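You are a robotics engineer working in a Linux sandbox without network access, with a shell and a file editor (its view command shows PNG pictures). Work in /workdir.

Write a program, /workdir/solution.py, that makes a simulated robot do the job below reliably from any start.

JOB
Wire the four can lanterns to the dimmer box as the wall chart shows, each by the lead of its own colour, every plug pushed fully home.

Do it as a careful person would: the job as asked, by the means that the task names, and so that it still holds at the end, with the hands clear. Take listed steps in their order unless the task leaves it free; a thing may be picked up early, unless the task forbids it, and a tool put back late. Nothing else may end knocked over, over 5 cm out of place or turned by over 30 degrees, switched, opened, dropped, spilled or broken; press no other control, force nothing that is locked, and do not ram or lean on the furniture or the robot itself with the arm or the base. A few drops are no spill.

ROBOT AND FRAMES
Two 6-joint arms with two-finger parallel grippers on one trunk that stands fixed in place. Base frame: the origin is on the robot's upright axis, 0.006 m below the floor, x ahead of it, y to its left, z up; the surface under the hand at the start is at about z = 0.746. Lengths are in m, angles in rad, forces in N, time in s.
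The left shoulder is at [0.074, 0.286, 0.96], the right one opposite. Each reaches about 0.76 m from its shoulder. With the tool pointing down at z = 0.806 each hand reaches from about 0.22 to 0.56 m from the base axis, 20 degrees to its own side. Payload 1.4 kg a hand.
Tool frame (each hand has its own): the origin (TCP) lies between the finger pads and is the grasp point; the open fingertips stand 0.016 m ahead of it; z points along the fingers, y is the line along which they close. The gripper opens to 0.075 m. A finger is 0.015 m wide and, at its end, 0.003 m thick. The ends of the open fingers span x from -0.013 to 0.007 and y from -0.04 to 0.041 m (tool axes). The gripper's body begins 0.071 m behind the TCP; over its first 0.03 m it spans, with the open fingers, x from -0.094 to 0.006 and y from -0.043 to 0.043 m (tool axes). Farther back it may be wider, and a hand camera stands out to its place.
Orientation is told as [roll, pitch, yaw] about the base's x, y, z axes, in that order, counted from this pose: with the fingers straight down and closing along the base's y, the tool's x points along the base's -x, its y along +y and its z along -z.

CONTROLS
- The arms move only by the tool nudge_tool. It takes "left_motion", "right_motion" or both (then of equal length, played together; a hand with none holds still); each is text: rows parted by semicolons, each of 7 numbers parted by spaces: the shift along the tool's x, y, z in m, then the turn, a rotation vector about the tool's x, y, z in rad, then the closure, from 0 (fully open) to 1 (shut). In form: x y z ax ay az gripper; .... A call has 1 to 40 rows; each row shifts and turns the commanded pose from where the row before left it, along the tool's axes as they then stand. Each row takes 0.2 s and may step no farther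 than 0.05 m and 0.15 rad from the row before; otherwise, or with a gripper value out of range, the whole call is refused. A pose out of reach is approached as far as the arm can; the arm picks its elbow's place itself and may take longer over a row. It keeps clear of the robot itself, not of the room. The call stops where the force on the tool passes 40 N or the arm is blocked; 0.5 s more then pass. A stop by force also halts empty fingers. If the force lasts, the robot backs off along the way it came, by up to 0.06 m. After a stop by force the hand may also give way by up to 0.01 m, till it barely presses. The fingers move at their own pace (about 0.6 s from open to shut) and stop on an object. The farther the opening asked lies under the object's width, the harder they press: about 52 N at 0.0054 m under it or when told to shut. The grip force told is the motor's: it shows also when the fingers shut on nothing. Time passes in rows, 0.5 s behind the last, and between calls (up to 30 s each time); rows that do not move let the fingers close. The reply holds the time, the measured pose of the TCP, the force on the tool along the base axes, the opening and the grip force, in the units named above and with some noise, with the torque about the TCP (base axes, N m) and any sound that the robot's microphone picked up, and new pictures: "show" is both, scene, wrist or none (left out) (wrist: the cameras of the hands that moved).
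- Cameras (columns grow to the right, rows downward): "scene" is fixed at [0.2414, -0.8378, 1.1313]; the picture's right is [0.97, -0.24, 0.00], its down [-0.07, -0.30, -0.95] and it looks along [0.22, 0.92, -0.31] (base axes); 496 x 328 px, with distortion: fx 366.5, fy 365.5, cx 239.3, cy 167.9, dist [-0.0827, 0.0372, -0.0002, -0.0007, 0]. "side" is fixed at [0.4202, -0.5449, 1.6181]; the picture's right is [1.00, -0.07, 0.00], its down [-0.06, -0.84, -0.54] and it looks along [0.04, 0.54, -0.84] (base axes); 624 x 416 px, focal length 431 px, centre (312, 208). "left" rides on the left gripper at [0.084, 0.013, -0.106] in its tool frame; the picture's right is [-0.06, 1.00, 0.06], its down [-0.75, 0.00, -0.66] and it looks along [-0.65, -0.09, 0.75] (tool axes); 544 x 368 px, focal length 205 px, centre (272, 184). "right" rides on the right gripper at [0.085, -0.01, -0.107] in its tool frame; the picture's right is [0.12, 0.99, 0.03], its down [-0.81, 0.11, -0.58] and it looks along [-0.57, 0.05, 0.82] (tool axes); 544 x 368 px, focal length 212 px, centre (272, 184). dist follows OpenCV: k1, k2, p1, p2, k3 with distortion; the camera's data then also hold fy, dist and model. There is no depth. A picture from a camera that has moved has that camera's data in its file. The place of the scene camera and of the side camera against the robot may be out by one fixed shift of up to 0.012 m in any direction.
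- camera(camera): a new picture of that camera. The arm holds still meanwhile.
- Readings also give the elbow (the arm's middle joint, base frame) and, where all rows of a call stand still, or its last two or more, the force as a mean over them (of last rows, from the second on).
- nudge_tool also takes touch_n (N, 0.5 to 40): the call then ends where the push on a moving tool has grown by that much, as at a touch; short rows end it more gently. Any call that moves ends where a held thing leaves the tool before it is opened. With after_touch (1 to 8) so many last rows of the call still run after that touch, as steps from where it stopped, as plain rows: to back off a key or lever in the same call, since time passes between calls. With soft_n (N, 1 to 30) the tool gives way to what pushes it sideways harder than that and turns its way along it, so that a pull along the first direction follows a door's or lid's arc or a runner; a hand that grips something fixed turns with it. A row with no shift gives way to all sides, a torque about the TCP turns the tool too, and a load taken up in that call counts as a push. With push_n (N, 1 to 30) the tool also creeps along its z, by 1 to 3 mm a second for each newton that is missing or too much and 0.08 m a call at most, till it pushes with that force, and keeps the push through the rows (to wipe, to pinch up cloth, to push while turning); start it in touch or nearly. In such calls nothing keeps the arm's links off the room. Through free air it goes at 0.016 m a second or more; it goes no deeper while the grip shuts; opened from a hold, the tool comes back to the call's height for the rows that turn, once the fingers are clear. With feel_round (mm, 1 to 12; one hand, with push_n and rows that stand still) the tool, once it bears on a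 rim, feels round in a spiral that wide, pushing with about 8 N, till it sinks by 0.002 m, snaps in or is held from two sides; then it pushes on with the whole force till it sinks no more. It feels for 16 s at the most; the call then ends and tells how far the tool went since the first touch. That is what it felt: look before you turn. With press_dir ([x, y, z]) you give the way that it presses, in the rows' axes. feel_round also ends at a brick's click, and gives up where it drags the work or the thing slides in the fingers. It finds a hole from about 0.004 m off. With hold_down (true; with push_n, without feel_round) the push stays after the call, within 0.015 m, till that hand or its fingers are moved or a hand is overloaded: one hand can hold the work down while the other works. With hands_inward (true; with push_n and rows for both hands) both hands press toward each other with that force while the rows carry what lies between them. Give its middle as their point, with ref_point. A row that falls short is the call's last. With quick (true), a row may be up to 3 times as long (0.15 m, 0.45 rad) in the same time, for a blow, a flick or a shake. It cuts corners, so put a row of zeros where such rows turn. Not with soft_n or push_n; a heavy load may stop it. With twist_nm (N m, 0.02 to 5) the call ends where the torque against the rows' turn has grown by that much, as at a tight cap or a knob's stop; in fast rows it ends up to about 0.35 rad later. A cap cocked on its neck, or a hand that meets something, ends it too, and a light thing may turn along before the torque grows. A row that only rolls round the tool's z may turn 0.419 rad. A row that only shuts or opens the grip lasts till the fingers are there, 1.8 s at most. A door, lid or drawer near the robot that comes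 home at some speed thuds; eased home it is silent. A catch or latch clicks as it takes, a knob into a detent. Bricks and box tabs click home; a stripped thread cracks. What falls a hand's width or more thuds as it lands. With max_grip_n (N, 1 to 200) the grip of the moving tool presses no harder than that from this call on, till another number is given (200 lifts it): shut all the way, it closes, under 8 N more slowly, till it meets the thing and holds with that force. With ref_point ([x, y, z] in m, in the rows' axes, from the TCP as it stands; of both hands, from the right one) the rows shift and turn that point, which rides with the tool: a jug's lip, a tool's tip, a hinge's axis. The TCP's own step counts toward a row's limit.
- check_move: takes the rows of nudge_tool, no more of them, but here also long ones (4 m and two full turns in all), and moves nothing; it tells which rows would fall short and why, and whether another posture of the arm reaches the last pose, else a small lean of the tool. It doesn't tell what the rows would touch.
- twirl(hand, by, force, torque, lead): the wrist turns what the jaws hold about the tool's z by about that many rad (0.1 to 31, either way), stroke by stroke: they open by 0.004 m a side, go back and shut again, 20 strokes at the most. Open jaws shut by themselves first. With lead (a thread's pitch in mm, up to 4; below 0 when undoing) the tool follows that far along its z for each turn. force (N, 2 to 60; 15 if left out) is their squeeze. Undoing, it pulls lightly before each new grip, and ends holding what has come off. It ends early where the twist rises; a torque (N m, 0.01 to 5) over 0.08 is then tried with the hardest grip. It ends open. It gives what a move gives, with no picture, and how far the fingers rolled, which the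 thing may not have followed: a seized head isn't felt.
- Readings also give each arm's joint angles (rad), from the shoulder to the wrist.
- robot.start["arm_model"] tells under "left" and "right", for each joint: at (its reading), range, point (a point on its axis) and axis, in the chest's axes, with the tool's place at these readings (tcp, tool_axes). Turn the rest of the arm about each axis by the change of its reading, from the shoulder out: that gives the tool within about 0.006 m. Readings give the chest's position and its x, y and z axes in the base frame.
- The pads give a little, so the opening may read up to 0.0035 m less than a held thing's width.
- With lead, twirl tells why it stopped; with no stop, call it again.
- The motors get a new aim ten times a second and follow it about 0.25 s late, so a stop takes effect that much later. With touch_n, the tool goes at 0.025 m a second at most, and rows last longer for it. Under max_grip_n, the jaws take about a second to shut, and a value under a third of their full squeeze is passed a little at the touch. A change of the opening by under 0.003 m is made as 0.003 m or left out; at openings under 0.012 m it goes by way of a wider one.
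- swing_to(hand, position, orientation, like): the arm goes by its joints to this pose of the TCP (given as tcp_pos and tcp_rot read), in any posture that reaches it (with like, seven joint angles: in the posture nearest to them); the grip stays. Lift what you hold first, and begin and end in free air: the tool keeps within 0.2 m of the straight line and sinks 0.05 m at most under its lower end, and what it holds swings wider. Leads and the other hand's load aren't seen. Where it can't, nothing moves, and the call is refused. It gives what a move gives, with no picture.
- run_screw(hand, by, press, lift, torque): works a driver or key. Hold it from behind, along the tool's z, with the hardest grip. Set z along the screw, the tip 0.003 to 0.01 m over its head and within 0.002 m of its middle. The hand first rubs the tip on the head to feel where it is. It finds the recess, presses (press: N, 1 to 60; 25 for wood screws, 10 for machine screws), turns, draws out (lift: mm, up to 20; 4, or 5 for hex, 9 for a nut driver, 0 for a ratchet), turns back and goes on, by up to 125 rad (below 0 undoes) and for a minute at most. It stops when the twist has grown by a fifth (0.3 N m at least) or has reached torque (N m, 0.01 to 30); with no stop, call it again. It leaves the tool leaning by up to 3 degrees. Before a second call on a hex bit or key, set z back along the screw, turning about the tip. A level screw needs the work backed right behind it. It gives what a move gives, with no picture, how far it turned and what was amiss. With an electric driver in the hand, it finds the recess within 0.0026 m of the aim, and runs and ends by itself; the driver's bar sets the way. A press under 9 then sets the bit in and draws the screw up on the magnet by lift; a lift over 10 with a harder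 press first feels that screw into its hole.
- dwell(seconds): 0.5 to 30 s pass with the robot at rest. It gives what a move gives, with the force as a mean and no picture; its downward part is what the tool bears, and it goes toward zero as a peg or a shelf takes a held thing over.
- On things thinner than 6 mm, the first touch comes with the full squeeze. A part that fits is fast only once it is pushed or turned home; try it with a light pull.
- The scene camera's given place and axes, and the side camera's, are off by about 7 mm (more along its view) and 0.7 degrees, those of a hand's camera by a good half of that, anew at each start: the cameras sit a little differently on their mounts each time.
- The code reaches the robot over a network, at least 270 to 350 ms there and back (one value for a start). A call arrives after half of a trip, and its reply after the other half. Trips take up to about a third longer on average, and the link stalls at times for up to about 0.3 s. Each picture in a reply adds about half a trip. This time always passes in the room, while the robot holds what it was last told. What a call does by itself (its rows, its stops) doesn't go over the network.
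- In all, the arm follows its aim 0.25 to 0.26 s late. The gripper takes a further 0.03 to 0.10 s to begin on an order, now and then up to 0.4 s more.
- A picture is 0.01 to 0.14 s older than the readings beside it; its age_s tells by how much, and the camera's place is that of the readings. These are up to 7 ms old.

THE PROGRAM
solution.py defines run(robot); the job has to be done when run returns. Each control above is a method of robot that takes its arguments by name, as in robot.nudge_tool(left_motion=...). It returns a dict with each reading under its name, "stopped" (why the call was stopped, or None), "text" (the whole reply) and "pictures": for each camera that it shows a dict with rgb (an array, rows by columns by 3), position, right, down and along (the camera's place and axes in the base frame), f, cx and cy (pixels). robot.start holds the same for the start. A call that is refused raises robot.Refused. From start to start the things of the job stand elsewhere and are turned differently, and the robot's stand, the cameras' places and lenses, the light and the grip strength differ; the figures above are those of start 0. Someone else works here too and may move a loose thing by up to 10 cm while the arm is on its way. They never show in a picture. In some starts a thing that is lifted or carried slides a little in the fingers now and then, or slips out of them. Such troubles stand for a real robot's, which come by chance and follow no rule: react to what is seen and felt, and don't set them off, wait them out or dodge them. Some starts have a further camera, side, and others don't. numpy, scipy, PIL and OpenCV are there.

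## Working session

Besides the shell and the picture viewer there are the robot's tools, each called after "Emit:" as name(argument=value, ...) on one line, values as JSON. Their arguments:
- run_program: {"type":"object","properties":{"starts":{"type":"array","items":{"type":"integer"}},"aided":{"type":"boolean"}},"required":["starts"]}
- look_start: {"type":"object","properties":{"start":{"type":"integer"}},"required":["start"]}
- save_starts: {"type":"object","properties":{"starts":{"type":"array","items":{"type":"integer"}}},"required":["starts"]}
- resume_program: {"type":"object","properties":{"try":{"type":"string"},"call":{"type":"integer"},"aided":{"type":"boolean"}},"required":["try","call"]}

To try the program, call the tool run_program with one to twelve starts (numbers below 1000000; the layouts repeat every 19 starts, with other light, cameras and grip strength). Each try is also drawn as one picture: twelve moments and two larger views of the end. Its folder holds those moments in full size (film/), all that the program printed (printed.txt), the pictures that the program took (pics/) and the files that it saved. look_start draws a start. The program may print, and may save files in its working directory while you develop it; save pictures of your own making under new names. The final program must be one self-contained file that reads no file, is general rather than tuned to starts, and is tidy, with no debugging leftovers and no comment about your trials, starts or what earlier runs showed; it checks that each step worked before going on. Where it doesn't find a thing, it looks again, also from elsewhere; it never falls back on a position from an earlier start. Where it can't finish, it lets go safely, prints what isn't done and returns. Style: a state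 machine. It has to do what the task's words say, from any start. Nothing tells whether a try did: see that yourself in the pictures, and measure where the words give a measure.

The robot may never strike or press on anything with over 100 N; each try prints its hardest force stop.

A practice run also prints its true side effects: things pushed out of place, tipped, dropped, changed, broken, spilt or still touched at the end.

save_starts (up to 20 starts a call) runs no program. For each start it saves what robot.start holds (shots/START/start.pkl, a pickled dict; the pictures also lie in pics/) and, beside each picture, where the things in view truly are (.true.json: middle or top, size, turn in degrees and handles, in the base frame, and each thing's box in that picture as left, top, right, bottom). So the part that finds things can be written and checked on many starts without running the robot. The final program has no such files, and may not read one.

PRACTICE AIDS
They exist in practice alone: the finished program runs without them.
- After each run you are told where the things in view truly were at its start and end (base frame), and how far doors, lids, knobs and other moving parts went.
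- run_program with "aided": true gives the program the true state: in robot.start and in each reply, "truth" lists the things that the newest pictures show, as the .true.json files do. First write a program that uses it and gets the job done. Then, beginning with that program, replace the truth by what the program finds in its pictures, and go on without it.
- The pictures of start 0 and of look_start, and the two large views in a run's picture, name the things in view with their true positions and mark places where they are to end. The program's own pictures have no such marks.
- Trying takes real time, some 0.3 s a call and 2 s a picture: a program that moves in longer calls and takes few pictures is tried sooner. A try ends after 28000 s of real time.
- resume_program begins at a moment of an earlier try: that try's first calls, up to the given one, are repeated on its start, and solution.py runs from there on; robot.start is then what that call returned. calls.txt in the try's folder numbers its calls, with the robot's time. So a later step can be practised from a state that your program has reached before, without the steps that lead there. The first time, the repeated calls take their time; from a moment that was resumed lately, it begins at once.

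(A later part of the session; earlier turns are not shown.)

```bash
cd /workdir && cat src/p6_planner.py && cat dev/t_dead.py
```

```text
# ---------------------------------------------------------------- free ways for the arms


class Router:
    """Finds ways for the arms that touch nothing."""

    def __init__(self, scene):
        self.scene = scene

    def slack(self, hand, q):
        return slack_of(q - self.scene.offsets[hand])

    def room(self, hand, q, opening, things, load=None, floor=-1.0):
        """How far the arm and its load keep from the things, a floor, the trunk and the other arm's rest."""
        room = 2 * (self.slack(hand, q) - 0.035)
        reached = room > 0
        if reached.any():
            q = q[reached]
            *hulls, forearm = arm_hulls(hand, q, opening, self.scene.mounts[hand])
            tool, read = forward(hand, q), forward(hand, q - self.scene.offsets[hand])
            points = np.concatenate(hulls + ([] if load is None else [apply(tool, load)]), 1)
            x, y, z = np.moveaxis(apply(read @ np.linalg.inv(tool), points), -1, 0)
            stand = corner_distance(x - 0.165, z - np.where(abs(y) < 0.19, 0.9, 1.0))
            gaps = [2 * stand, SIDE[hand] * y + 0.29, points[..., 2] - self.scene.table - floor]
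            points = np.concatenate([points, forearm], 1)
            low, high = points.min((0, 1)) - 0.14, points.max((0, 1)) + 0.14
            gaps += [one.distance(points) for one in things if ((low < one.place) & (one.place < high))[:2].all()]
            room[reached] = np.min([room[reached], *(gap.min(1) for gap in gaps)], 0)
        return room

    def ways_out(self, hand, q, room, wanted):
        """Joint angles in free air that a short, straight move reaches."""
        pose = forward(hand, q)
        backs = [0 * X] + [far * way for far in (0.04, 0.1, 0.17) for way in (unit(np.cross(Z, pose[:3, 1])), -X)]
        shifts = [back + up * Z for back in backs for up in (0, 0.025, 0.06, 0.11, 0.16, 0.22)]
        ends = inverse(hand, shift(shifts + [-0.04 * Z, 0.04 * X, 0.04 * X + 0.06 * Z]) @ pose)
        least = min(room(q[None], floor=-0.02)[0] - 0.001, wanted - 0.008)
        return [end for end in ends[room(ends) > wanted] if room(between(q, end, 0.01), floor=-0.02).min() > least]

    def route(self, hand, start, goal, opening, things, load=None, floor=0.025, tether=None):
        """Waypoints to the goal: out of the start, across, and in. A load stays low and near its tether."""
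        def room(q, floor=floor):
            return self.room(hand, q, opening, things, load, floor)

        def cost(waypoints):
            path = np.array([start, *waypoints, goal])
            places = place_of(forward(hand, path))
            strain = 0 if tether is None else (length(places - tether) - 0.4).clip(0).sum()
            return (length(np.diff(path, axis=0) * LEVERS).sum() + 20 * strain
                    + (load is not None) * 3 * places[:, 2].max())

        places = np.array(list(itertools.product((0.32, 0.42), np.arange(-0.3, 0.31, 0.15), (0.08, 0.24))))
        headings = np.arctan2(places[:, 1] - 0.3 * SIDE[hand], places[:, 0])
        vias, rooms = inverse(hand, tool_pose(places + self.scene.table * Z, headings, 0.7)), {}
        for wanted in (0.016, 0.008, 0.002):
            outs, ins = (self.ways_out(hand, q, room, wanted) for q in (start, goal))
            routes = [*itertools.product(outs, ins), *itertools.product(outs[::3], vias[room(vias) > wanted], ins[::3])]
            for waypoints in sorted(routes, key=cost):
                for a, b in itertools.pairwise(waypoints):
                    leg = a.tobytes() + b.tobytes()
                    if leg not in rooms:
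                        rooms[leg] = room(between(a, b, 0.015)).min()
                    if rooms[leg] < wanted - 0.002:
                        break
                else:
                    return [*waypoints, goal]
        raise Setback(f"there is no free way for the {hand} arm")


# ---------------------------------------------------------------- planning

PLUG_LEANS = np.array([0.78, 0.7, 0.86])  # leans at which the gripper clears the cans and its camera the table
# How the fingers may come down on a thing: their opening, and how far they are swivelled and tilted against it.
SQUARE = [(0.032, 0, 0), (0.021, 0, 0), (0.021, 0, 0.3), (0.021, 0, -0.3)]
ASKEW = [(0.034, swivel, 0) for swivel in (0.25, -0.25, 0.42, -0.42)]
ROLLS = np.array([0, 0.25, -0.25, 0.5, -0.5, 0.75, -0.75])
APPROACH = ((-0.03, 0.048), (-0.016, 0.02), (-0.005, 0.007))  # the pin's tip ahead of and above the socket's mouth
TWIST = 0.15
HOVER = 0.055  # how high the hand stays over what it takes or lays
RELEASE = 0.022  # the opening at which it lets a plug go
LIFT = 0.035  # how high it lifts a lantern
CAN_APPROACH, BOX_APPROACH = shift(-0.075 * Z), shift((-0.025, 0, 0.02))
FINGERTIPS = 0.015 * Z
LEAD_SPAN = 0.355  # how far a lead reaches between its bends behind the two plugs
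MOST_REGRIPS = 5  # how often a hand takes a plug anew to push it on


@dataclass
class Errand:
    """Taking a thing with a grip, the tool's pose in the thing's axes, and bringing it to a goal or a socket."""
    hand: str
    thing: Thing
    grip: np.ndarray
    opening: float
    cost: float
    goal: np.ndarray = None
    socket: Socket = None
    roll: float = 0.0
    skew: np.ndarray = None  # how the shutting fingers turn the thing


def cheapest(errands):
    return min((one for one in errands if one and np.isfinite(one.cost)), key=lambda one: one.cost, default=None)


def dearer(errand, by, **changes):
    return errand and replace(errand, cost=errand.cost + by, **changes)


def crowding(room, wanted):
    """A cost that grows as the room shrinks below what is wanted."""
    return np.clip(1 - room / wanted, 0, None) ** 2


def raised(heights, poses):
    return shift(np.outer(heights, Z))[:, None] @ poses


def plug_grip(lean, heading=0.0):
    return tool_pose(-0.003 * X, heading, lean) @ shift(-0.012 * Z)


def plug_before(mouth, scale, ahead, above=0.0, roll=0.0):
    """The pose of a plug whose tip is so far ahead of and above a socket's mouth."""
    lift, advance = np.multiply.outer(above, Z), np.multiply.outer(ahead - Plug.TIP * scale, X)
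    return shift(lift) @ mouth @ turn("x", roll) @ shift(advance)


class Lane:
    """The room that the arms need at a place. Each hand has its ways of working there: joint angles, and a cost."""

    def __init__(self, place, mounts, ways):
        hulls = [arm_hulls(hand, np.nan_to_num(q), RELEASE, mounts[hand]) for hand, (q, _) in ways.items()]
        costs = np.concatenate([cost for _, cost in ways.values()])
        points = np.concatenate([np.concatenate(some, 2) for some in hulls]).reshape(len(costs), -1, 3)
        self.points, self.costs = np.float32(points[np.isfinite(costs)]), costs[np.isfinite(costs)]
        self.place, self.hindrances = place, {}

    def blockage(self, things):
        """The least cost of working there among these things."""
        costs = self.costs
        for thing in things:
            key = thing.pose.tobytes()
            if key not in self.hindrances:
                room = thing.distance(self.points).min(1) if length(thing.place - self.place) < 0.3 else 1.0
                self.hindrances[key] = np.where(room > 0.006, 2 * crowding(room, 0.02), 4.5 - 10 * room)
            costs = costs + self.hindrances[key]
        return costs.min(initial=8)


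class Planner(Router):
    """Chooses what to do next."""

    ANY_GRIPS = plug_grip(np.array([0.5, 0.2, 0.78, -0.1, -0.35])[:, None], np.array([0, np.pi])).reshape(-1, 4, 4)

    def __init__(self, scene):
        super().__init__(scene)
        self.failures, self.regrips, self.lanes, self.spans, self.havens = Counter(), Counter(), {}, {}, []
        self.balks = Counter()  # how often a lead's last plug has been taken for its socket as its lantern stands
        self.used = None  # two corners of the part of the table that was in use at first

    def next_errand(self):
        feet = np.vstack([apply(one.pose, one.footprint()) for one in self.scene.obstacles()])
        self.used = self.used or (feet.min(0), feet.max(0))
        self.havens = self.scene.havens() if self.failures["box"] < 3 else []
        return (self.rearranging() or cheapest(map(self.shoving, self.havens))
                or cheapest(map(self.pressing, self.scene.shallow)) or self.forwarding())

    def delay(self, end):
        """How well a loose end can wait: short leads come first, those that are begun, and ends before the box."""
        scene = self.scene
        before_box = crowding(length(end.place - apply(scene.box.pose, -0.1 * X)), 0.25)
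        return 2 * scene.span(end.colour) - 0.6 * (len(scene.sockets_for(end)) == 1) - 1.5 * before_box

    def forwarding(self):
        """The cheapest errand that brings a loose end to its socket, or to where it can be taken for that."""
        scene, best = self.scene, None
        for way, ends, extra in ((self.plugging, scene.plugs, 0), (self.staging, scene.plugs, 1.0),
                                 (self.dragging, scene.loose_ends(), 1.8)):
            for end in sorted(ends, key=self.delay):
                if not best or best.cost > self.delay(end) + 1.3 * extra:
                    best = cheapest([best, dearer(way(end), self.delay(end) + extra)])
        return best

    # -- plugs

    def lead_room(self, colour, poses, opening):
        """How far the other leads keep from where the fingers close."""
        x, y, _ = np.moveaxis(abs(apply(np.linalg.inv(poses), self.scene.other_leads(colour))), -1, 0)
        return corner_distance(x - 0.013, y - opening / 2).min(-1)

    def grasps(self, thing, grips, angles):
        """The ways in which a hand can take a plug or a lead from the table with one of these grips."""
        found = []
        for hand, (opening, swivel, tilt) in itertools.product(HANDS, angles):
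            skew = turn("z", swivel) @ turn("x", tilt)
            free = self.lead_room(thing.colour, thing.pose @ turn("z", swivel), opening)
            if free < -0.002:
                continue
            q = inverse(hand, raised((0, 0.025, HOVER), thing.pose @ skew @ grips))
            room = self.room(hand, q, opening, self.scene.obstacles(thing)).min(0)
            cost = (crowding(room, 0.008) + 0.4 * crowding(self.slack(hand, q).min(0), 0.2) + crowding(free, 0.008)
                    + 0.1 * (opening < 0.03) + 2.5 * swivel ** 2 + abs(tilt) + self.failures[thing.whereabouts, hand])
            found += [Errand(hand, thing, grips[i], opening, cost[i] + 0.03 * i, skew=skew)
                      for i in np.flatnonzero(room > 0.002)]
        return sorted(found, key=lambda errand: errand.cost)

    def entering(self, mouth, hand, grip):
        """For each roll, the joint angles with which this grip brings a plug home, and how awkward they are."""
        stops = [(*stop, 0) for stop in APPROACH] + [(-0.002, 0.03, 0), (Plug.PIN, 0, TWIST), (Plug.PIN, 0, -TWIST)]
        q = inverse(hand, np.array([plug_before(mouth, self.scene.scale, ahead, above, ROLLS + twist) @ grip
                                    for ahead, above, twist in stops]))
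        pushing = q[-2:] + yielding(hand, q[-2:], 16 * (mouth[:3, 0] - Z), apply(np.linalg.inv(grip), Plug.TIP * X))
        cost = 0.5 * crowding(self.slack(hand, q).min(0), 0.4) + 0.6 * ROLLS ** 2
        return q, np.where(self.slack(hand, pushing).min(0) > 0.03, cost, np.inf)

    def entry(self, socket, hand, grip, plug=None):
        """The cost of bringing a plug home with this grip, and the best roll for it."""
        q, cost = self.entering(self.scene.socket_pose(socket), hand, grip)
        room = self.room(hand, q, RELEASE, self.scene.obstacles(socket, plug), floor=0).min(0)
        cost = np.where(room > 0.003, cost + crowding(room, 0.012), np.inf)
        return cost.min() + self.failures[socket, hand], ROLLS[cost.argmin()]

    def drawback(self, plug, socket):
        """The cost of using this plug for this socket: passing its other end, or laying its lead over loose plugs."""
        scene, lead = self.scene, self.scene.lead_from(plug)
        onward = place_of(scene.socket_pose(socket.mate) - scene.socket_pose(socket))
        crossed = len(scene.sockets_for(plug)) == 2 and (lead[-1] - lead[0]) @ onward < 0
        home = scene.plug_in(socket)
        curve = np.vstack([home.place, scene.drape(plug, home.pose)])
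        gaps = [length((curve - one.place)[:, :2]).min() for one in scene.plugs if one.colour != plug.colour]
        return 3.5 * crossed + 3.5 * crowding(np.array(gaps), 0.07).sum()

    def looping(self, end, poses):
        """The cost of a last plug that points away from its socket's side: turning it there would loop its lead."""
        socket, *others = self.scene.sockets_for(end)
        mouth, first = (self.scene.socket_pose(one) for one in (socket, socket.mate))
        side = 0 if others else np.sign(place_of(mouth - first)[1])
        return 2 * (side * (heading_of(poses) - heading_of(mouth)) < -0.5)

    def plugging(self, plug):
        """The errand that takes this plug straight to one of its sockets."""
        grasps = self.grasps(plug, plug_grip(PLUG_LEANS), SQUARE + ASKEW)
        grasps, errands = {(one.hand, one.grip.tobytes()): one for one in grasps[::-1]}.values(), []
        for socket in self.scene.sockets_for(plug):
            extra = self.drawback(plug, socket) + length(plug.place - place_of(self.scene.socket_pose(socket)))
            for errand in grasps:
                cost, roll = self.entry(socket, errand.hand, errand.grip, plug)
                errands.append(dearer(errand, cost + extra, socket=socket, roll=roll))
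        return dearer(cheapest(errands), self.looping(plug, plug.pose))

    def pressing(self, socket):
        """The errand that takes a plug that sits short of home, as askew as it hangs if it can, to push it on."""
        scene, errands = self.scene, []
        plug, mouth = scene.shallow[socket], scene.socket_pose(socket)
        slant = np.cross(X, plug.pose[:3, 0] @ mouth[:3, :3])
        for hand, grip in itertools.product(HANDS, shift(-0.002 * Z) @ plug_grip(PLUG_LEANS)):
            cost, roll = self.entry(socket, hand, grip)
            for share in (1, 0.75, 0.5, 0.25, 0):
                skew = spin(share * slant) @ turn("x", roll)
                q = inverse(hand, raised((0, HOVER), level(plug.place, heading_of(mouth)) @ skew @ grip))
                if self.room(hand, q, RELEASE, scene.obstacles(socket), floor=0).min() > 0.003 or not share:
                    errands.append(Errand(hand, plug, grip, RELEASE, cost + 5 * (1 - share) * length(slant),
                                          socket=socket, roll=roll, skew=skew))
                    break
        return cheapest(one for one in errands if self.regrips[socket, one.hand] < MOST_REGRIPS)

    def table_places(self):
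        height = self.scene.table + Plug.REST
        return np.array(list(itertools.product(np.arange(0.24, 0.52, 0.02), np.arange(-0.44, 0.45, 0.02), [height])))

    def prospects(self, end):
        """For each hand, the least cost of bringing a loose end home once it is in that hand."""
        return [min(min(self.entry(socket, hand, grip, end)[0] for grip in plug_grip(PLUG_LEANS))
                    + self.drawback(end, socket) for socket in self.scene.sockets_for(end)) for hand in HANDS]

    def onward(self, end, poses, prospects):
        """The cost of taking a plug to one of its sockets if it lay at about one of these poses."""
        best = np.inf
        for hand, prospect in zip(HANDS, prospects):
            q = inverse(hand, poses @ plug_grip(PLUG_LEANS[0]))
            room = self.room(hand, q, 0.032, self.scene.obstacles(end))
            cost = prospect + crowding(room, 0.04) + 0.7 * crowding(self.slack(hand, q), 0.6)
            best = np.minimum(best, np.where(room > 0.006, cost, np.inf))
        return best + self.looping(end, poses) + 1.5 * crowding(self.lead_room(end.colour, poses, 0.032), 0.025)

    def berths(self, plug):
        """Poses on the table in which the springy lead would let this plug lie, and their costs."""
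        lead, places = self.scene.lead_from(plug), self.table_places()
        root, behind = (lead[:int(far / LEAD_STEP)][-1] for far in (0.13, 0.19))
        chord, tangent = ((way[..., :2] @ (1, 1j)) for way in (places - root, root - behind + 0.001 * plug.pose[:3, 0]))
        bend = np.angle(chord / tangent)
        goals = level(places, np.angle(chord) + 0.4 * bend)
        strain = (8 * (length(plug.place - root) - abs(chord)).clip(0) + 0.3 * bend ** 2
                  + 10 * (length(places - lead[-1]) - self.reach(plug.colour)).clip(0))
        far = length(places - plug.place)
        onward = self.onward(plug, goals @ turn("z", -0.3 * bend), self.prospects(plug))
        return goals, far + crowding(far, 0.04) + strain + onward

    def reach(self, colour):
        """How far a plug can be taken from the other end of its lead."""
        return 0.6 if sum(plug.colour == colour for plug in self.scene.plugs) == 2 else 0.39 * self.scene.scale

    def carrying(self, grasps, goals, costs):
        """The cheapest errand that takes a thing by one of these grasps to one of these goals."""
        order, best = np.argsort(costs)[:np.isfinite(costs).sum()], None
        for first, errand in itertools.product(range(0, min(len(order), 300), 50), grasps):
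            some = order[first:first + 50]
            if not best or best.cost > errand.cost + costs[some[0]]:
                q = inverse(errand.hand, raised((0, HOVER), goals[some] @ errand.grip))
                free = some[self.room(errand.hand, q, 0.032, self.scene.obstacles(errand.thing)).min(0) > 0.012]
                best = cheapest([best, *(dearer(errand, costs[i], goal=goals[i], socket=None) for i in free[:1])])
        return best

    def staging(self, plug):
        """The errand that lays a plug where a hand can take it for one of its sockets."""
        grasps = self.grasps(plug, self.ANY_GRIPS, SQUARE + ASKEW[2:])
        return self.carrying(grasps, *self.berths(plug)) if grasps else None

    def dragging(self, end):
        """The errand that takes a lead near a loose end and draws that end, tail first, into the open."""
        scene, places, prospects, best = self.scene, self.table_places(), self.prospects(end), None
        handy = isinstance(end, Plug) and any(one.cost < 0.9 for one in self.grasps(end, self.ANY_GRIPS, SQUARE))
        if np.isinf(prospects).all() or handy and self.staging(end):
            return None
        pull = places - end.place
        goals = level(places, np.arctan2(-pull[:, 1], -pull[:, 0]))
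        for piece, along in scene.pieces(end):
            if best and best.cost < 6 * along:
                break
            grasps = [dearer(one, 2 * lean_of(one.grip) ** 2)
                      for one in self.grasps(piece, self.ANY_GRIPS, SQUARE[:2]) if one.cost < 1.2]
            if grasps:
                trail = along + Plug.TAIL
                costs = (6 * along + 10 * (piece.place[2] - scene.table) + 3 * abs(length(pull) - trail - 0.08)
                         + 0.5 * self.onward(end, goals @ shift(trail * X), prospects).clip(0, 4)
                         + 0.3 * wrap(heading_of(goals) - piece.heading) ** 2
                         + 20 * (length(places - scene.lead_from(end)[-1]) + trail - self.reach(end.colour)).clip(0))
                costs[length(pull) <= trail + 0.04] = np.inf
                best = cheapest([best, self.carrying(grasps, goals, costs)])
        return best

    # -- the box and the lanterns

    def shoving(self, haven):
        """The errand that pushes the box back with the tips of the open fingers."""
        box, errands = self.scene.box, []
        for hand, lean in itertools.product(HANDS, (0.88, 0.8)):
            grip = tool_pose(np.array([-0.048, 0, 0.062]) * box.scale, 0.0, lean) @ shift(-FINGERTIPS)
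            q = inverse(hand, np.array([box.pose @ BOX_APPROACH, haven.pose @ shift((0.01, 0, 0.035))]) @ grip)
            room = self.room(hand, q, WIDEST, self.scene.obstacles(box), floor=0).min()
            cost = crowding(room, 0.012) + crowding(self.slack(hand, q).min(), 0.5) - lean if room > 0.002 else np.inf
            errands.append(Errand(hand, box, grip, WIDEST, cost, haven.pose))
        return cheapest(errands)

    def lane_before(self, mouth):
        if mouth.tobytes() not in self.lanes:
            scene, ways = self.scene, {}
            plugs = [scene.plug_in(one) for one in SOCKETS if one.on_box and (scene.socket_pose(one) != mouth).any()]
            for hand in HANDS:
                q, cost = self.entering(mouth, hand, plug_grip(PLUG_LEANS[0]))
                q = q[[0, -2, -1]].swapaxes(0, 1)
                room = np.minimum(self.room(hand, q, RELEASE, []) - 0.02, self.room(hand, q, RELEASE, plugs) - 0.004)
                ways[hand] = q, np.where(room.min(1) > 0, cost, np.inf)
            self.lanes[mouth.tobytes()] = Lane(place_of(mouth), scene.mounts, ways)
        return self.lanes[mouth.tobytes()]

    def lane_over(self, plug):
        if plug not in self.lanes:
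            ways = {}
            for hand in HANDS:
                q = inverse(hand, raised((0, HOVER), plug.pose @ self.ANY_GRIPS)).swapaxes(0, 1)
                ways[hand] = q, np.where(self.room(hand, q, RELEASE, [self.scene.box]).min(1) > 0.002, 0, np.inf)
            self.lanes[plug] = Lane(plug.place, self.scene.mounts, ways)
        return self.lanes[plug]

    def trouble(self, scene):
        """How badly things stand: sockets or plugs that no hand gets at, leads short or pinned, the box hemmed in."""
        things, leads = {*scene.standing, *self.havens}, scene.other_leads(None)
        blocked = sum(self.lane_before(scene.socket_pose(socket))
                      .blockage(one for one in things if one.colour != scene.holder(socket).colour)
                      for socket in scene.undone if socket.on_box or socket.colour in scene.lanterns)
        penned = sum(0.5 * self.lane_over(plug).blockage(scene.lanterns.values()) / len(scene.sockets_for(plug)) ** 1.5
                     for plug in scene.plugs)
        short = sum(60 * max(0, scene.span(colour) - self.spans[colour]) for colour in scene.lanterns)
        pinning = sum(one.distance(leads).min() < -0.005 for one in scene.lanterns.values())
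        behind = sum(haven.distance(apply(one.pose, one.footprint())).min() < 0.003
                     for haven in self.havens for one in scene.lanterns.values())
        return blocked + penned + short + 3 * pinning + 4 * behind

    def longest_span(self, colour):
        """How far a lead may have to reach: less than now if its last plug will not go home."""
        scene = self.scene
        done = not any(socket.colour == colour for socket in scene.undone)
        if self.balks[colour] > 1 and not done:
            return scene.span(colour) - 0.04
        return max(LEAD_SPAN * scene.scale, done * scene.span(colour))

    def stands(self, lantern):
        """Free poses for a lantern within the part of the table that is in use, and their costs, cheapest first."""
        scene = self.scene
        steps = np.array([0, 0.015, 0.03, 0.045, 0.07, 0.1, 0.13, 0.16, 0.19, 0.22, 0.26, 0.3])
        moves = np.array(list(itertools.product(*[np.union1d(steps, -steps)] * 2, np.arange(-4, 5) * 0.42)))
        far, turned = length(moves[:, :2]), abs(moves[:, 2])
        poses = level(lantern.place * (1, 1, 0) + moves * (1, 1, 0) + scene.table * Z, lantern.heading + moves[:, 2])
        feet = apply(poses, lantern.footprint())
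        free = ((feet > self.used[0] - (0, 0.02, 1)) & (feet < self.used[1] + (0.005, 0.02, 1))).all((1, 2))
        way_out = apply(poses, np.outer((-0.07, -0.1, -0.1, -0.1), X)) - np.outer((0, 0, 0.04, 0.08), X)
        for other in scene.obstacles(lantern) + self.havens:
            free &= other.distance(feet).min(1) > 0.018
            free &= isinstance(other, Plug) or other.distance(way_out).min(1) > 0.005
        leads = scene.other_leads(None)
        lying = leads[(leads[:, 2] < scene.table + 0.015) | (lantern.distance(leads) > 0.06)]
        free &= abs(apply(np.linalg.inv(poses), lying)[..., :2]).max(2).min(1) > Lantern.BASE[0] * scene.scale + 0.011
        costs = (0.9 + 4 * abs(far - 0.03) + 0.3 * turned + 0.4 * ((far > 0.046) | (turned > 0.45))
                 + 1.5 * (scene.leads_behind(place_of(poses)) - scene.leads_behind(lantern.place)).clip(0)
                 + self.failures[lantern.colour])
        return sorted(zip(costs[free], poses[free]), key=lambda one: one[0])

    def lifting(self, lantern, goal):
        """The errand that takes a lantern round its can, just under the rim, and sets it on a goal."""
        grips = tool_pose((Lantern.HEIGHT * lantern.scale - 0.025) * Z, np.radians(np.arange(-180, 180, 15))[:, None],
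                          np.array([0.8, 0.55, 1.0, 1.15])).reshape(-1, 4, 4)
        poses = np.array([pose for end in (lantern.pose, goal)
                          for pose in (end @ grips @ CAN_APPROACH, *raised((0, LIFT), end @ grips))])
        errands = []
        for hand in HANDS:
            q = inverse(hand, poses)
            room = self.room(hand, q, WIDEST, self.scene.obstacles(lantern)).min(0)
            slack = self.slack(hand, np.vstack([q, q + yielding(hand, q, Lantern.WEIGHT * Z)])).min(0)
            cost = np.where((room > 0.008) & (slack > 0.05), crowding(room, 0.03) + crowding(slack, 0.6), np.inf)
            cost += 0.3 * abs(lean_of(grips) - 0.8)
            errands.append(Errand(hand, lantern, grips[cost.argmin()], WIDEST, 0.4 * cost.min(), goal))
        return cheapest(errands)

    def rearranging(self):
        """The errand that sets a lantern aside, if that takes more trouble away than it makes."""
        scene, best = self.scene, None
        self.lanes, self.spans = {}, {colour: self.longest_span(colour) for colour in scene.lanterns}
        least = self.trouble(scene)
        for colour, lantern in scene.lanterns.items():
            rest = self.trouble(scene.with_lantern(colour, None))
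            for cost, pose in self.stands(lantern) if rest + 0.8 < least else ():
                if rest + cost > least:
                    break
                cost += self.trouble(scene.with_lantern(colour, pose))
                errand = dearer(self.lifting(lantern, pose), cost) if cost < least else None
                if errand and errand.cost < least:
                    best, least = errand, errand.cost
        return best
from rp import *
from draw import draw,COL
R=Run('069_start1144'); I=[]
for keep in (1,0):
    S=R.snap(60)['scene']; V=[R.view(k,S) for k in sorted(R.M) if 32<k<=60]; S.orient(V); S.track(V,[]); S.spot_plugs(V); S.plugs=S.plugs*keep; S.trace_leads(V); P=Planner(S)
    e=P.next_errand(); print(e and (e.hand,str(e.thing),e.thing.place*1000,e.cost,e.socket,e.opening))
    for x in S.loose_ends():
        print(x,x.place*1000,np.degrees(x.heading),'prospects',P.prospects(x),'span',S.span(x.colour))
        if isinstance(x,Plug):
            print('free',[(o,s,round(float(P.lead_room(x.colour,x.pose@turn('z',s),o))*1000,1)) for o,s,t in SQUARE+ASKEW])
        print([(round(al*1000),round(float(P.lead_room(p.colour,p.pose,.021))*1000),[round(float(g.cost),2) for g in P.grasps(p,P.ANY_GRIPS,SQUARE[:2])[:1]]) for p,al in S.pieces(x)])
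    if e: th=e.thing; g=S.plug_in(e.socket).pose if e.socket else e.goal
    I.append(draw(S,extra=[(apply(g,th.footprint()),COL[th.colour]),(np.linspace(th.place,place_of(g),15),(0,0,0))] if e else []))
mont(I,2,'../view/a.png')
```

```bash
cd /workdir && ls runs/072_start1153 && ls runs/072_start1153/film | head -20 && tail -70 runs/072_start1153/printed.txt | cut -c1-220; ls runs | tail -15
```

```text
calls.txt
film
film.png
moves.pkl
out.txt
pics
printed.txt
snap_125.pkl
snap_132.pkl
snap_161.pkl
snap_189.pkl
snap_196.pkl
snap_228.pkl
snap_256.pkl
snap_263.pkl
snap_294.pkl
snap_322.pkl
snap_329.pkl
snap_358.pkl
snap_386.pkl
snap_393.pkl
snap_423.pkl
snap_44.pkl
snap_451.pkl
snap_458.pkl
snap_489.pkl
snap_517.pkl
snap_524.pkl
snap_540.pkl
snap_568.pkl
snap_58.pkl
snap_596.pkl
snap_624.pkl
snap_65.pkl
snap_97.pkl
solution.py
truth.pkl
00_0s.png
01_40s.png
02_102s.png
03_158s.png
04_258s.png
05_383s.png
06_610s.png
07_848s.png
08_1053s.png
09_1254s.png
10_1557s.png
11_1769s.png
seated 7 errands 8 setbacks 1
069_start1144
070_start1143
071_start1144
072_start1150
072_start1151
072_start1152
072_start1153
072_start1154
072_start1155
072_start1156
072_start1157
072_start1158
072_start1334
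072_start1335
072_start1336
```

```bash
cd /workdir && cat src/p7_machine.py
```

```text
# ---------------------------------------------------------------- the state machine

# Where the right hand looks from (place, heading, lean); the left hand mirrors them.
REST = ((0.3, -0.43, 0.98), 0.35, 0.15)
OVERVIEWS = (((0.25, -0.21, 0.96), 0, -0.12), ((0.47, -0.24, 0.98), 1.2, 0.2), REST)
MORE_VIEWS = (((0.45, -0.36, 1.04), 0, 0.3), ((0.45, -0.14, 1.04), 0.1, 0.35), ((0.35, -0.13, 0.9), 0.1, 0.6))
SURVEY_VIEWS = (*MORE_VIEWS[:2], ((0.42, -0.16, 1.0), 0, 0.85), MORE_VIEWS[2], ((0.27, -0.17, 0.97), 0, 0), REST,
                ((0.33, -0.45, 0.92), 0.5, 0.45))
CHART_VIEWS = (((0.44, -0.1, 1.09), 0.05, 1.05), ((0.42, -0.25, 1.07), 0.1, 0.85), ((0.47, -0.05, 1.13), 0.2, 1.25))

# The push on a plug, onward and downward. The downward part keeps the socket's holder from sliding away;
# it grows late, since much of it cocks the plug between the fingers.
PUSHES = np.array([(3, 2), (4.5, 3.5), (6, 7), (8, 7.5), (10, 8.5), (12, 9.5), (14, 12), (16, 16)])
SWEEP = np.linspace(0.008, -0.011, 24)  # the heights over a hole at which the pin feels for it
SIGHT = np.array([1, 0, -0.3])  # about the way that the camera looks at a socket, and so misjudges its place
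ASIDE = 0.003  # how much farther to one side the pin feels for a hole that it has missed
LAG = 0.015  # how far a lead may hold the hand back before it counts as snagged
SLIM = 0.007  # the least opening that does not pinch a lead
MOST_ERRANDS, MOST_SETBACKS = 70, 25


class State(Enum):
    SURVEY = auto()
    READ_CHART = auto()
    LOOK = auto()
    CHOOSE = auto()
    SHOVE_BOX = auto()
    LIFT_LANTERN = auto()
    PICK = auto()
    REGRIP = auto()
    LINE_UP = auto()
    FIND_FACE = auto()
    FIND_HOLE = auto()
    PUSH_HOME = auto()
    BACK_OFF = auto()
    LAY = auto()
    LOWER = auto()
    LET_GO = auto()
    UNHOOK = auto()
    WITHDRAW = auto()
    RECOVER = auto()
    FINISH = auto()


def drawn_back(tool):
    return shift(0.02 * Z) @ tool @ shift(-0.015 * Z)


class Wiring:
    """The job. Each state is the method of its name, which checks its step and gives the next state."""

    def __init__(self, robot):
        self.robot, self.scene = robot, Scene(table=0.741)
        self.planner = Planner(self.scene)
        self.arms = {hand: Arm(robot, hand, self.scene) for hand in HANDS}
        self.errand = self.mouth = self.failed = None
        self.gripped = None  # the pose of what is held, in the tool's axes, as it was taken
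        self.slides = []  # how far the pictures since have shown it to be from there
        self.parting = None  # the tool's pose just clear of what it has let go
        self.snags, self.alarms = Counter(), Counter()
        self.setbacks = self.errands = self.fruitless = self.misses = self.aside = self.hooks = 0

    def run(self):
        state = State.SURVEY
        while state:
            try:
                state = getattr(self, state.name.lower())()
            except (Setback, self.robot.Refused) as setback:
                print(f"{state.name}: {setback}")
                self.failed, self.setbacks = state, self.setbacks + 1
                state = State.RECOVER if self.setbacks < MOST_SETBACKS + 5 else State.FINISH

    # -- moving and looking

    @property
    def arm(self):
        return self.arms[self.errand.hand]

    def view(self, arm):
        other = next(one for one in self.arms.values() if one is not arm)
        hulls = arm_hulls(other.hand, other.q, other.opening, self.scene.mounts[other.hand])
        picture = self.robot.camera(camera=arm.hand)["pictures"][arm.hand]
        return self.scene.set_camera(View(picture, arm.hand, arm.readings, arm.opening, hulls))

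    def glance(self, loose=None, marks=0):
        """A view from the working hand. What is near must stand as before, the loose thing show so many marks."""
        scene, view = self.scene, self.view(self.arm)
        scene.orient([view])
        sightings = scene.track([view], [loose])
        for thing in scene.standing:
            near = length(thing.place - view.eye) < 0.3
            if near and thing.missing(sightings, 12, 0.4) and self.alarms[thing.whereabouts] < 2:
                self.alarms[thing.whereabouts] += 1
                raise Setback(f"the {thing} has been moved")
        if marks and len(loose.agreed(s for s in sightings if s.noise == MARK_NOISE)) < 2 * marks:
            raise Setback(f"the {loose} does not show its socket")
        return view

    def felt(self, view, pose):
        """A pose seen in the newest view, as the arm's own readings would have it."""
        return self.arm.tool @ np.linalg.inv(view.tool) @ pose

    def travel(self, arm, pose, stride=0.04, lag=None):
        """Brings an empty hand to a pose by a free way."""
        route = self.planner.route(arm.hand, arm.q, arm.solve(pose), arm.opening, self.scene.obstacles())
        arm.follow(route, stride, lag)

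    def viewpoint(self, hand, spot):
        (x, y, z), heading, lean = spot
        return tool_pose((x, -SIDE[hand] * y, z), -SIDE[hand] * heading, lean)

    def in_turn(self):
        """The arms, the one that is more in the other's way first."""
        return sorted(self.arms.values(), key=lambda arm: SIDE[arm.hand] * place_of(arm.tool)[1])

    def tour(self, spots):
        """Each hand in turn takes a picture from each spot and goes back to rest."""
        views = []
        for arm in self.in_turn():
            for spot in spots:
                self.travel(arm, self.viewpoint(arm.hand, spot))
                views.append(self.view(arm))
            self.rest(arm)
        return views

    def rest(self, arm):
        pose = self.viewpoint(arm.hand, REST)
        if length(place_of(pose - arm.tool)) > 0.03:
            self.travel(arm, pose)

    # -- holding

    @property
    def held(self):
        """The pose of what is held, in the tool's axes."""
        rise, pitch = np.median(self.slides[-3:] or [(0, 0)], 0)
        return self.gripped @ shift(rise * Z) @ turn("y", pitch)

    @property
    def holding(self):
        least, most = self.errand.thing.WIDTHS
        return least < self.arm.opening < most

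    def check_hold(self, view=None):
        thing = self.errand.thing
        if not self.holding:
            raise Setback(f"the {thing} is not in the hand")
        if view:
            slide = self.scene.held_plug(view, thing.colour, self.gripped)
            if slide is None:
                raise Setback(f"the {thing} is not held well")
            self.slides.append(slide)

    def close_in(self, pose):
        """Opens the hand, brings it to this pose near the errand's thing, and tells where that is."""
        scene, thing = self.scene, self.errand.thing
        self.arm.set_fingers(self.errand.opening)
        self.travel(self.arm, pose)
        view = self.glance(thing)
        if isinstance(thing, Plug):
            if not scene.follow_plug(view, thing):
                raise Setback(f"the {thing} is not where it was")
            if thing.sense(view, scene.hidden(view, thing)) < Plug.REVERSED:
                raise Setback(f"the {thing} lies the other way round")
        return self.felt(view, thing.pose)

    def grasp(self, pose, sink):
        """Brings the fingers down astride a plug or a lead, again if they land off it, and shuts them."""
        arm, errand = self.arm, self.errand
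        target = shift(-sink * Z) @ pose @ errand.grip
        for _ in range(4):
            arm.move(shift(0.021 * Z) @ target, target, stride=0.01)
            off = errand.grip @ np.linalg.inv(arm.tool) @ pose
            if (abs(place_of(off) - 0.0007 * X) < (0.004, errand.opening / 2 - 0.005, 0.0065)).all():
                break
            target = shift(0.7 * pose[:3, :2] @ place_of(off)[:2]) @ target
        else:
            raise Setback(f"the fingers do not get astride the {errand.thing}")
        self.shut(np.linalg.inv(errand.grip) @ shift(place_of(off) * X) @ turn("y", rotation_of(off)[1]))

    def shut(self, gripped):
        self.gripped, self.slides, self.scene.close_ups = gripped, [], []
        self.arm.set_fingers(0, self.errand.thing.SQUEEZE)
        self.check_hold()

    def carry(self, pose):
        """Brings what is held to a pose by a free way. A lead that has snagged before gets a harder tug."""
        scene, arm, thing = self.scene, self.arm, self.errand.thing
        floor, tether, lag = 0, None, None
        if not isinstance(thing, Lantern):
            floor, tether, lag = 0.025, scene.lead_from(thing)[-1], LAG * min(1 + self.snags[thing.colour], 4)
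        route = self.planner.route(arm.hand, arm.q, arm.solve(pose), arm.opening, scene.obstacles(thing),
                                   apply(self.held, thing.footprint()), floor, tether)
        self.snags[thing.colour] += 1
        arm.follow(route, 0.025, lag)
        self.snags[thing.colour] -= 1
        self.check_hold()

    # -- plugging

    @property
    def tip(self):
        return apply(self.held, Plug.TIP * self.scene.scale * X)

    def reached(self):
        """Where the held plug's tip is, in the axes of the socket's mouth."""
        return apply(np.linalg.inv(self.mouth) @ self.arm.tool, self.tip)

    def in_hole(self, within):
        _, aside, above = self.reached()
        return self.arm.snapped or above < 0.012 and np.hypot(aside, min(0, above)) < within

    def plug_at(self, ahead, above=0.0, twist=0.0):
        """The tool's pose that brings the held plug's tip so far ahead of and above the socket's mouth."""
        plug = plug_before(self.mouth, self.scene.scale, ahead, above, self.errand.roll + twist)
        return plug @ np.linalg.inv(self.held)

    def sway(self, heights, force):
        """Leads the pin lightly over the socket's face, swaying it from side to side, and tells where it ends."""
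        forces = force * np.append(np.resize([1, 1, -1, -1], len(heights) - 1), 0)
        self.arm.press(self.plug_at(0, heights), self.tip,
                       PUSHES[0, 0] * self.mouth[:3, 0] + np.outer(forces, self.mouth[:3, 1]))
        return self.reached()

    def twist(self, before, after):
        """Rolls the plug to and fro where it is, while the push on it goes from one value to another."""
        ahead, *off = self.reached()
        poses = shift(self.mouth[:3, 1:3] @ off) @ self.plug_at(ahead, 0, TWIST * np.sin(np.arange(19) * np.pi / 3))
        pushes = before + np.outer(np.arange(1, 20).clip(0, 4) / 4, after - before)
        self.arm.press(poses, self.tip, pushes @ [self.mouth[:3, 0], -Z])

    # -- the states

    def survey(self):
        scene = self.scene
        firsts = {hand: View(self.robot.start["pictures"][hand], hand, arm.readings, arm.opening, [])
                  for hand, arm in self.arms.items() if hand not in scene.mounts}
        scene.mounts.update({hand: first.mount for hand, first in firsts.items()})
        for arm in self.in_turn() if firsts else ():
            arm.reset_aim()
            self.rest(arm)
            scene.mounts[arm.hand] = true_mount([firsts[arm.hand], self.view(arm)])
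            arm.set_fingers(0)
        if not scene.survey(self.tour(SURVEY_VIEWS)):
            raise Setback("the lanterns and the box were not all found")
        return State.LOOK if scene.chart else State.READ_CHART

    def read_chart(self):
        votes = np.zeros((4, 4))
        for spot in CHART_VIEWS:
            votes += sum(chart_votes(view, self.scene.table) for view in self.tour([spot]))
            (second, _), (first, order) = sorted((votes[range(4), order].sum(), order)
                                                 for order in itertools.permutations(range(4)))[-2:]
            if first > second + 0.3:
                self.scene.chart = {colour: place + 1 for colour, place in zip(COLOURS, order)}
                print("The chart shows these outlets:", self.scene.chart)
                return State.LOOK
        raise Setback("the chart could not be read")

    def look(self):
        scene, views = self.scene, []
        for spots in (OVERVIEWS, MORE_VIEWS):
            views += self.tour(spots)
            settled = scene.update(views)
            scene.check_plugs(views)
            scene.spot_plugs(views)
            doubt = self.failed or self.fruitless or scene.shallow or len(scene.seated) < len(scene.rolls)
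            if settled and not doubt and len(scene.plugs) == len(scene.pending):
                break
        scene.trace_leads(views)
        for arm in self.arms.values():
            arm.reset_aim()
        self.failed = None
        return State.CHOOSE

    def choose(self):
        scene = self.scene
        if not scene.undone or self.errands >= MOST_ERRANDS or self.setbacks >= MOST_SETBACKS:
            return State.FINISH
        self.errand = errand = self.planner.next_errand()
        if not errand:
            self.fruitless += 1
            return State.LOOK if self.fruitless < 3 else State.FINISH
        self.errands += 1
        self.fruitless = self.misses = self.aside = self.hooks = 0
        if errand.thing in scene.standing:
            return State.SHOVE_BOX if errand.thing is scene.box else State.LIFT_LANTERN
        if errand.socket and errand.socket.mate in scene.seated:
            self.planner.balks[errand.socket.colour] += 1
        return State.REGRIP if errand.socket in scene.seated else State.PICK

    def shove_box(self):
        """Pushes high on the box's front, so that its front feet rise over the leads as it slides back."""
        def lean_on(force):
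            arm.press(pose[None] @ grip, FINGERTIPS, force * (pose[:3, 0] + 0.3 * Z))
            return apply(arm.tool - pose @ grip, FINGERTIPS) @ pose[:3, 0]

        arm, box, grip = self.arm, self.errand.thing, self.errand.grip
        self.planner.failures[box.colour] += 1
        far, pose = length(place_of(self.errand.goal) - box.place), self.close_in(box.pose @ BOX_APPROACH @ grip)
        arm.move(pose @ shift((-0.012, 0, -0.01)) @ grip, pose @ grip)
        pose = pose @ shift(lean_on(5) * X)
        for push in range(6, 16):
            if lean_on(push) > 0.005:
                break
        path = pose @ shift(np.linspace(0 * X, (far - 0.02) * X, 16)) @ grip
        arm.press(path, FINGERTIPS, push * (pose[:3, 0] - 0.3 * Z))
        ahead, _, rise = place_of(np.linalg.inv(pose) @ arm.tool @ np.linalg.inv(grip)).clip(-0.012)
        arm.move(*pose @ shift([(ahead - back, 0, rise - 0.022) for back in (0.028, 0.05)]) @ grip, stride=0.005)
        return State.LOOK

    def lift_lantern(self):
        arm, lantern, grip = self.arm, self.errand.thing, self.errand.grip
        self.planner.failures[lantern.colour] += 0.5
        pose = self.close_in(lantern.pose @ grip @ CAN_APPROACH)
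        arm.move(pose @ grip @ shift(-0.05 * Z), pose @ grip)
        self.shut(np.linalg.inv(grip))
        self.gripped = np.linalg.inv(arm.tool) @ pose
        arm.bear(Lantern.WEIGHT)
        arm.move(shift(LIFT * Z) @ pose @ np.linalg.inv(self.held), stride=0.01)
        self.check_hold()
        self.planner.balks[lantern.colour] = 0
        return State.LAY

    def pick(self):
        arm, errand, thing = self.arm, self.errand, self.errand.thing
        attempt = thing.whereabouts, arm.hand
        self.planner.failures[attempt] += 0.5
        pose = self.close_in(shift(HOVER * Z) @ thing.pose @ errand.skew @ errand.grip)
        self.grasp(level(place_of(pose), heading_of(pose)) @ errand.skew, sink=0.004)
        arm.move(shift(HOVER * Z) @ arm.tool, stride=0.02)
        self.check_hold(self.view(arm) if errand.socket else None)
        if not errand.socket:
            return State.LAY
        cost, roll = self.planner.entry(errand.socket, arm.hand, np.linalg.inv(self.held), thing)
        self.planner.failures[errand.socket, arm.hand] += np.isinf(cost)
        if np.isfinite(cost):
            errand.roll = roll
        elif length(rotation_of(self.held @ errand.grip)) > 0.15:
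            raise Setback(f"the {thing} sits too awry in the hand")
        self.planner.failures[attempt] -= 0.5
        return State.LINE_UP

    def regrip(self):
        """Takes a plug that is not home in its socket and sets it straight."""
        errand, plug, socket = self.errand, self.errand.thing, self.errand.socket
        self.planner.failures[socket, errand.hand] += 0.5
        self.planner.regrips[socket, errand.hand] += 1
        mouth = self.scene.socket_pose(socket)
        over = level(plug.place + HOVER * Z, heading_of(mouth)) @ errand.skew @ errand.grip
        pose = self.close_in(over @ shift(-0.02 * Z))
        self.mouth = pose @ np.linalg.inv(plug.pose) @ self.scene.socket_pose(socket)
        self.grasp(level(place_of(pose), heading_of(self.mouth)) @ errand.skew, sink=0)
        self.twist(*PUSHES[:2] * (1, 0))
        return State.PUSH_HOME

    def line_up(self):
        scene, arm, socket = self.scene, self.arm, self.errand.socket
        self.planner.failures[socket, arm.hand] += 0.15
        self.mouth, off = scene.socket_pose(socket), np.zeros(3)
        marks = 2 if socket.on_box else self.planner.failures[socket, arm.hand] < 0.2
        for stop in APPROACH:
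            first = stop is APPROACH[0]
            (self.carry if first else arm.move)(self.plug_at(*stop))
            view = self.glance(scene.holder(socket), marks) if first else self.glance()
            self.check_hold(view)
            off = scene.socket_seen(view, socket, off)
            self.mouth = self.felt(view, shift(off) @ scene.socket_pose(socket)) @ shift(self.aside * Y)
        return State.FIND_FACE

    def find_face(self):
        """Feels for the socket's face just above the hole, since the pictures leave its distance in doubt."""
        self.arm.snapped = False
        self.scene.snapped.discard(self.errand.socket)
        self.arm.move(self.plug_at(0.002, SWEEP[0]))
        for _ in range(3):
            farther = self.sway(np.full(8, SWEEP[0]), 2.3)[0] - 0.0005
            self.mouth = self.mouth @ shift(farther * SIGHT)
            if abs(farther) < 0.006:
                return State.FIND_HOLE
        return State.BACK_OFF

    def find_hole(self):
        """Draws the pin down the face and, unless it sinks in, up and down again to feel whether it is caught."""
        if self.sway(SWEEP, 2.3)[0] < 0.0018:
            high, low = self.sway(SWEEP[::-1], 1.5), self.sway(SWEEP, 1.5)
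            if high[2] - low[2] > 0.007:
                return State.BACK_OFF
        if self.in_hole(0.007):
            self.twist(*PUSHES[:2])
        return State.PUSH_HOME if self.in_hole(0.007) else State.BACK_OFF

    def push_home(self):
        """Pushes ever harder till the plug snaps in and once more, or till its holder slides or it starts to cock."""
        scene, arm, socket = self.scene, self.arm, self.errand.socket
        scene.rolls[socket] = self.errand.roll + np.pi / 4 * (arm.opening > Plug.ON_EDGE)
        places = [self.reached()]
        for before, after in itertools.pairwise(PUSHES[1:]):
            snapped = arm.snapped
            self.twist(before, after)
            if not (self.in_hole(0.013) or socket in scene.seated):
                del scene.rolls[socket]
                return State.BACK_OFF
            places.append(self.reached())
            slid, sunk = (places[-1] - places[0])[0], (places[-2] - places[-1])[2]
            if snapped or slid > 0.014 or len(places) > 2 and sunk > 0.0015:
                break
        return State.LET_GO

    def back_off(self):
        arm = self.arm
        arm.bear(0)
        ahead, *off = self.reached()
        poses = self.plug_at(ahead - np.arange(1, 7) * 0.004, 0, np.resize([TWIST, -TWIST, 0], 6))
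        arm.move(*shift(self.mouth[:3, 1:3] @ off) @ poses)
        self.misses, self.aside = self.misses + 1, -ASIDE * np.sign(self.aside or off[0])
        if self.misses == 3:
            raise Setback(f"the {self.errand.thing} does not find its socket")
        return State.LINE_UP

    def lay(self):
        thing = self.errand.thing
        pose = self.errand.goal @ np.linalg.inv(self.held)
        self.carry(shift((LIFT if isinstance(thing, Lantern) else HOVER) * Z) @ pose)
        self.arm.move(shift(-0.005 * Z) @ pose, stride=0.01)
        return State.LET_GO

    def lower(self):
        """Brings what is held straight down as far as there is room."""
        scene, arm, thing = self.scene, self.arm, self.errand.thing
        drop = place_of(arm.tool @ self.held)[2] - scene.table - thing.rest + 0.004
        q = inverse(arm.hand, raised(np.linspace(0, -drop, 30), arm.tool)[:, 0])
        room = self.planner.room(arm.hand, q, arm.opening, scene.obstacles(thing), apply(self.held, thing.footprint()))
        arm.follow(q[np.minimum.accumulate(room) >= min(room[0], 0)], 0.015)
        return State.LET_GO

    def let_go(self):
        scene, arm, thing = self.scene, self.arm, self.errand.thing
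        holding = self.holding
        if arm.snapped:
            scene.snapped.add(self.errand.socket)
        arm.snapped = False
        arm.bear(0)
        pose, self.gripped = arm.tool @ self.held, None
        if holding:
            thing.pose = level((*place_of(pose)[:2], scene.table + thing.rest), heading_of(pose))
        scene.plugs = [plug for plug in scene.plugs if plug is not thing]
        if isinstance(thing, Lantern):
            arm.set_fingers(WIDEST)
            arm.move(arm.tool @ CAN_APPROACH)
            return State.LOOK
        arm.set_fingers(RELEASE)
        noosed, self.parting = arm.opening < RELEASE - 0.0012, drawn_back(arm.tool)
        arm.move(self.parting)
        return State.UNHOOK if noosed else State.WITHDRAW

    def unhook(self):
        """Sheds a lead that has wound round the fingers: they widen its noose, close, and slip out of it."""
        arm = self.arm
        self.hooks += 1
        if length(place_of(arm.tool - self.parting)) > LAG:
            self.travel(arm, self.parting)
        arm.set_fingers(RELEASE)
        arm.set_fingers(SLIM)
        arm.move(drawn_back(arm.tool), stride=0.005)
        return State.WITHDRAW

    def withdraw(self):
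        """Takes the empty hand up slowly, feeling whether a lead comes with it."""
        self.travel(self.arm, self.viewpoint(self.arm.hand, OVERVIEWS[0]), 0.014, LAG * max(self.hooks, 1))
        return State.LOOK

    def recover(self):
        """Frees the hand: a plug is left in its socket, all else is laid where it can be taken again."""
        scene, errand = self.scene, self.errand
        for arm in (arm for arm in self.arms.values() if not arm.weight):
            arm.reset_aim()
        if self.failed is State.WITHDRAW and self.hooks < 3:
            return State.UNHOOK
        if self.gripped is None:
            return State.FINISH if self.setbacks >= MOST_SETBACKS else State.LOOK if scene.chart else State.SURVEY
        empty = self.arm.opening < Piece.WIDTHS[0]
        if empty or errand.socket in scene.seated or self.failed in (State.PUSH_HOME, State.LOWER, State.LET_GO):
            return State.LET_GO
        if self.failed in (State.PICK, State.LAY) or not self.holding or not errand.socket:
            return State.LOWER
        scene.leads[errand.thing.colour] = scene.drape(errand.thing, self.arm.tool @ self.held)
        source, errand.thing.pose = errand.thing.pose, self.arm.tool @ self.held
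        berth = self.planner.carrying([errand], *self.planner.berths(errand.thing))
        self.errand = berth or replace(errand, goal=source, socket=None)
        return State.LAY

    def finish(self):
        for arm in self.in_turn():
            try:
                arm.set_fingers(max(RELEASE, min(arm.opening + 0.015, WIDEST)))
                self.rest(arm)
            except (Setback, self.robot.Refused) as setback:
                print(f"The {arm.hand} hand is not clear: {setback}")
        for socket in self.scene.undone:
            print(f"Not done: the {socket.colour} lead is not home in the {'box' if socket.on_box else 'lantern'}.")
        if not self.scene.undone:
            print("All four lanterns are wired.")


def run(robot):
    Wiring(robot).run()
```

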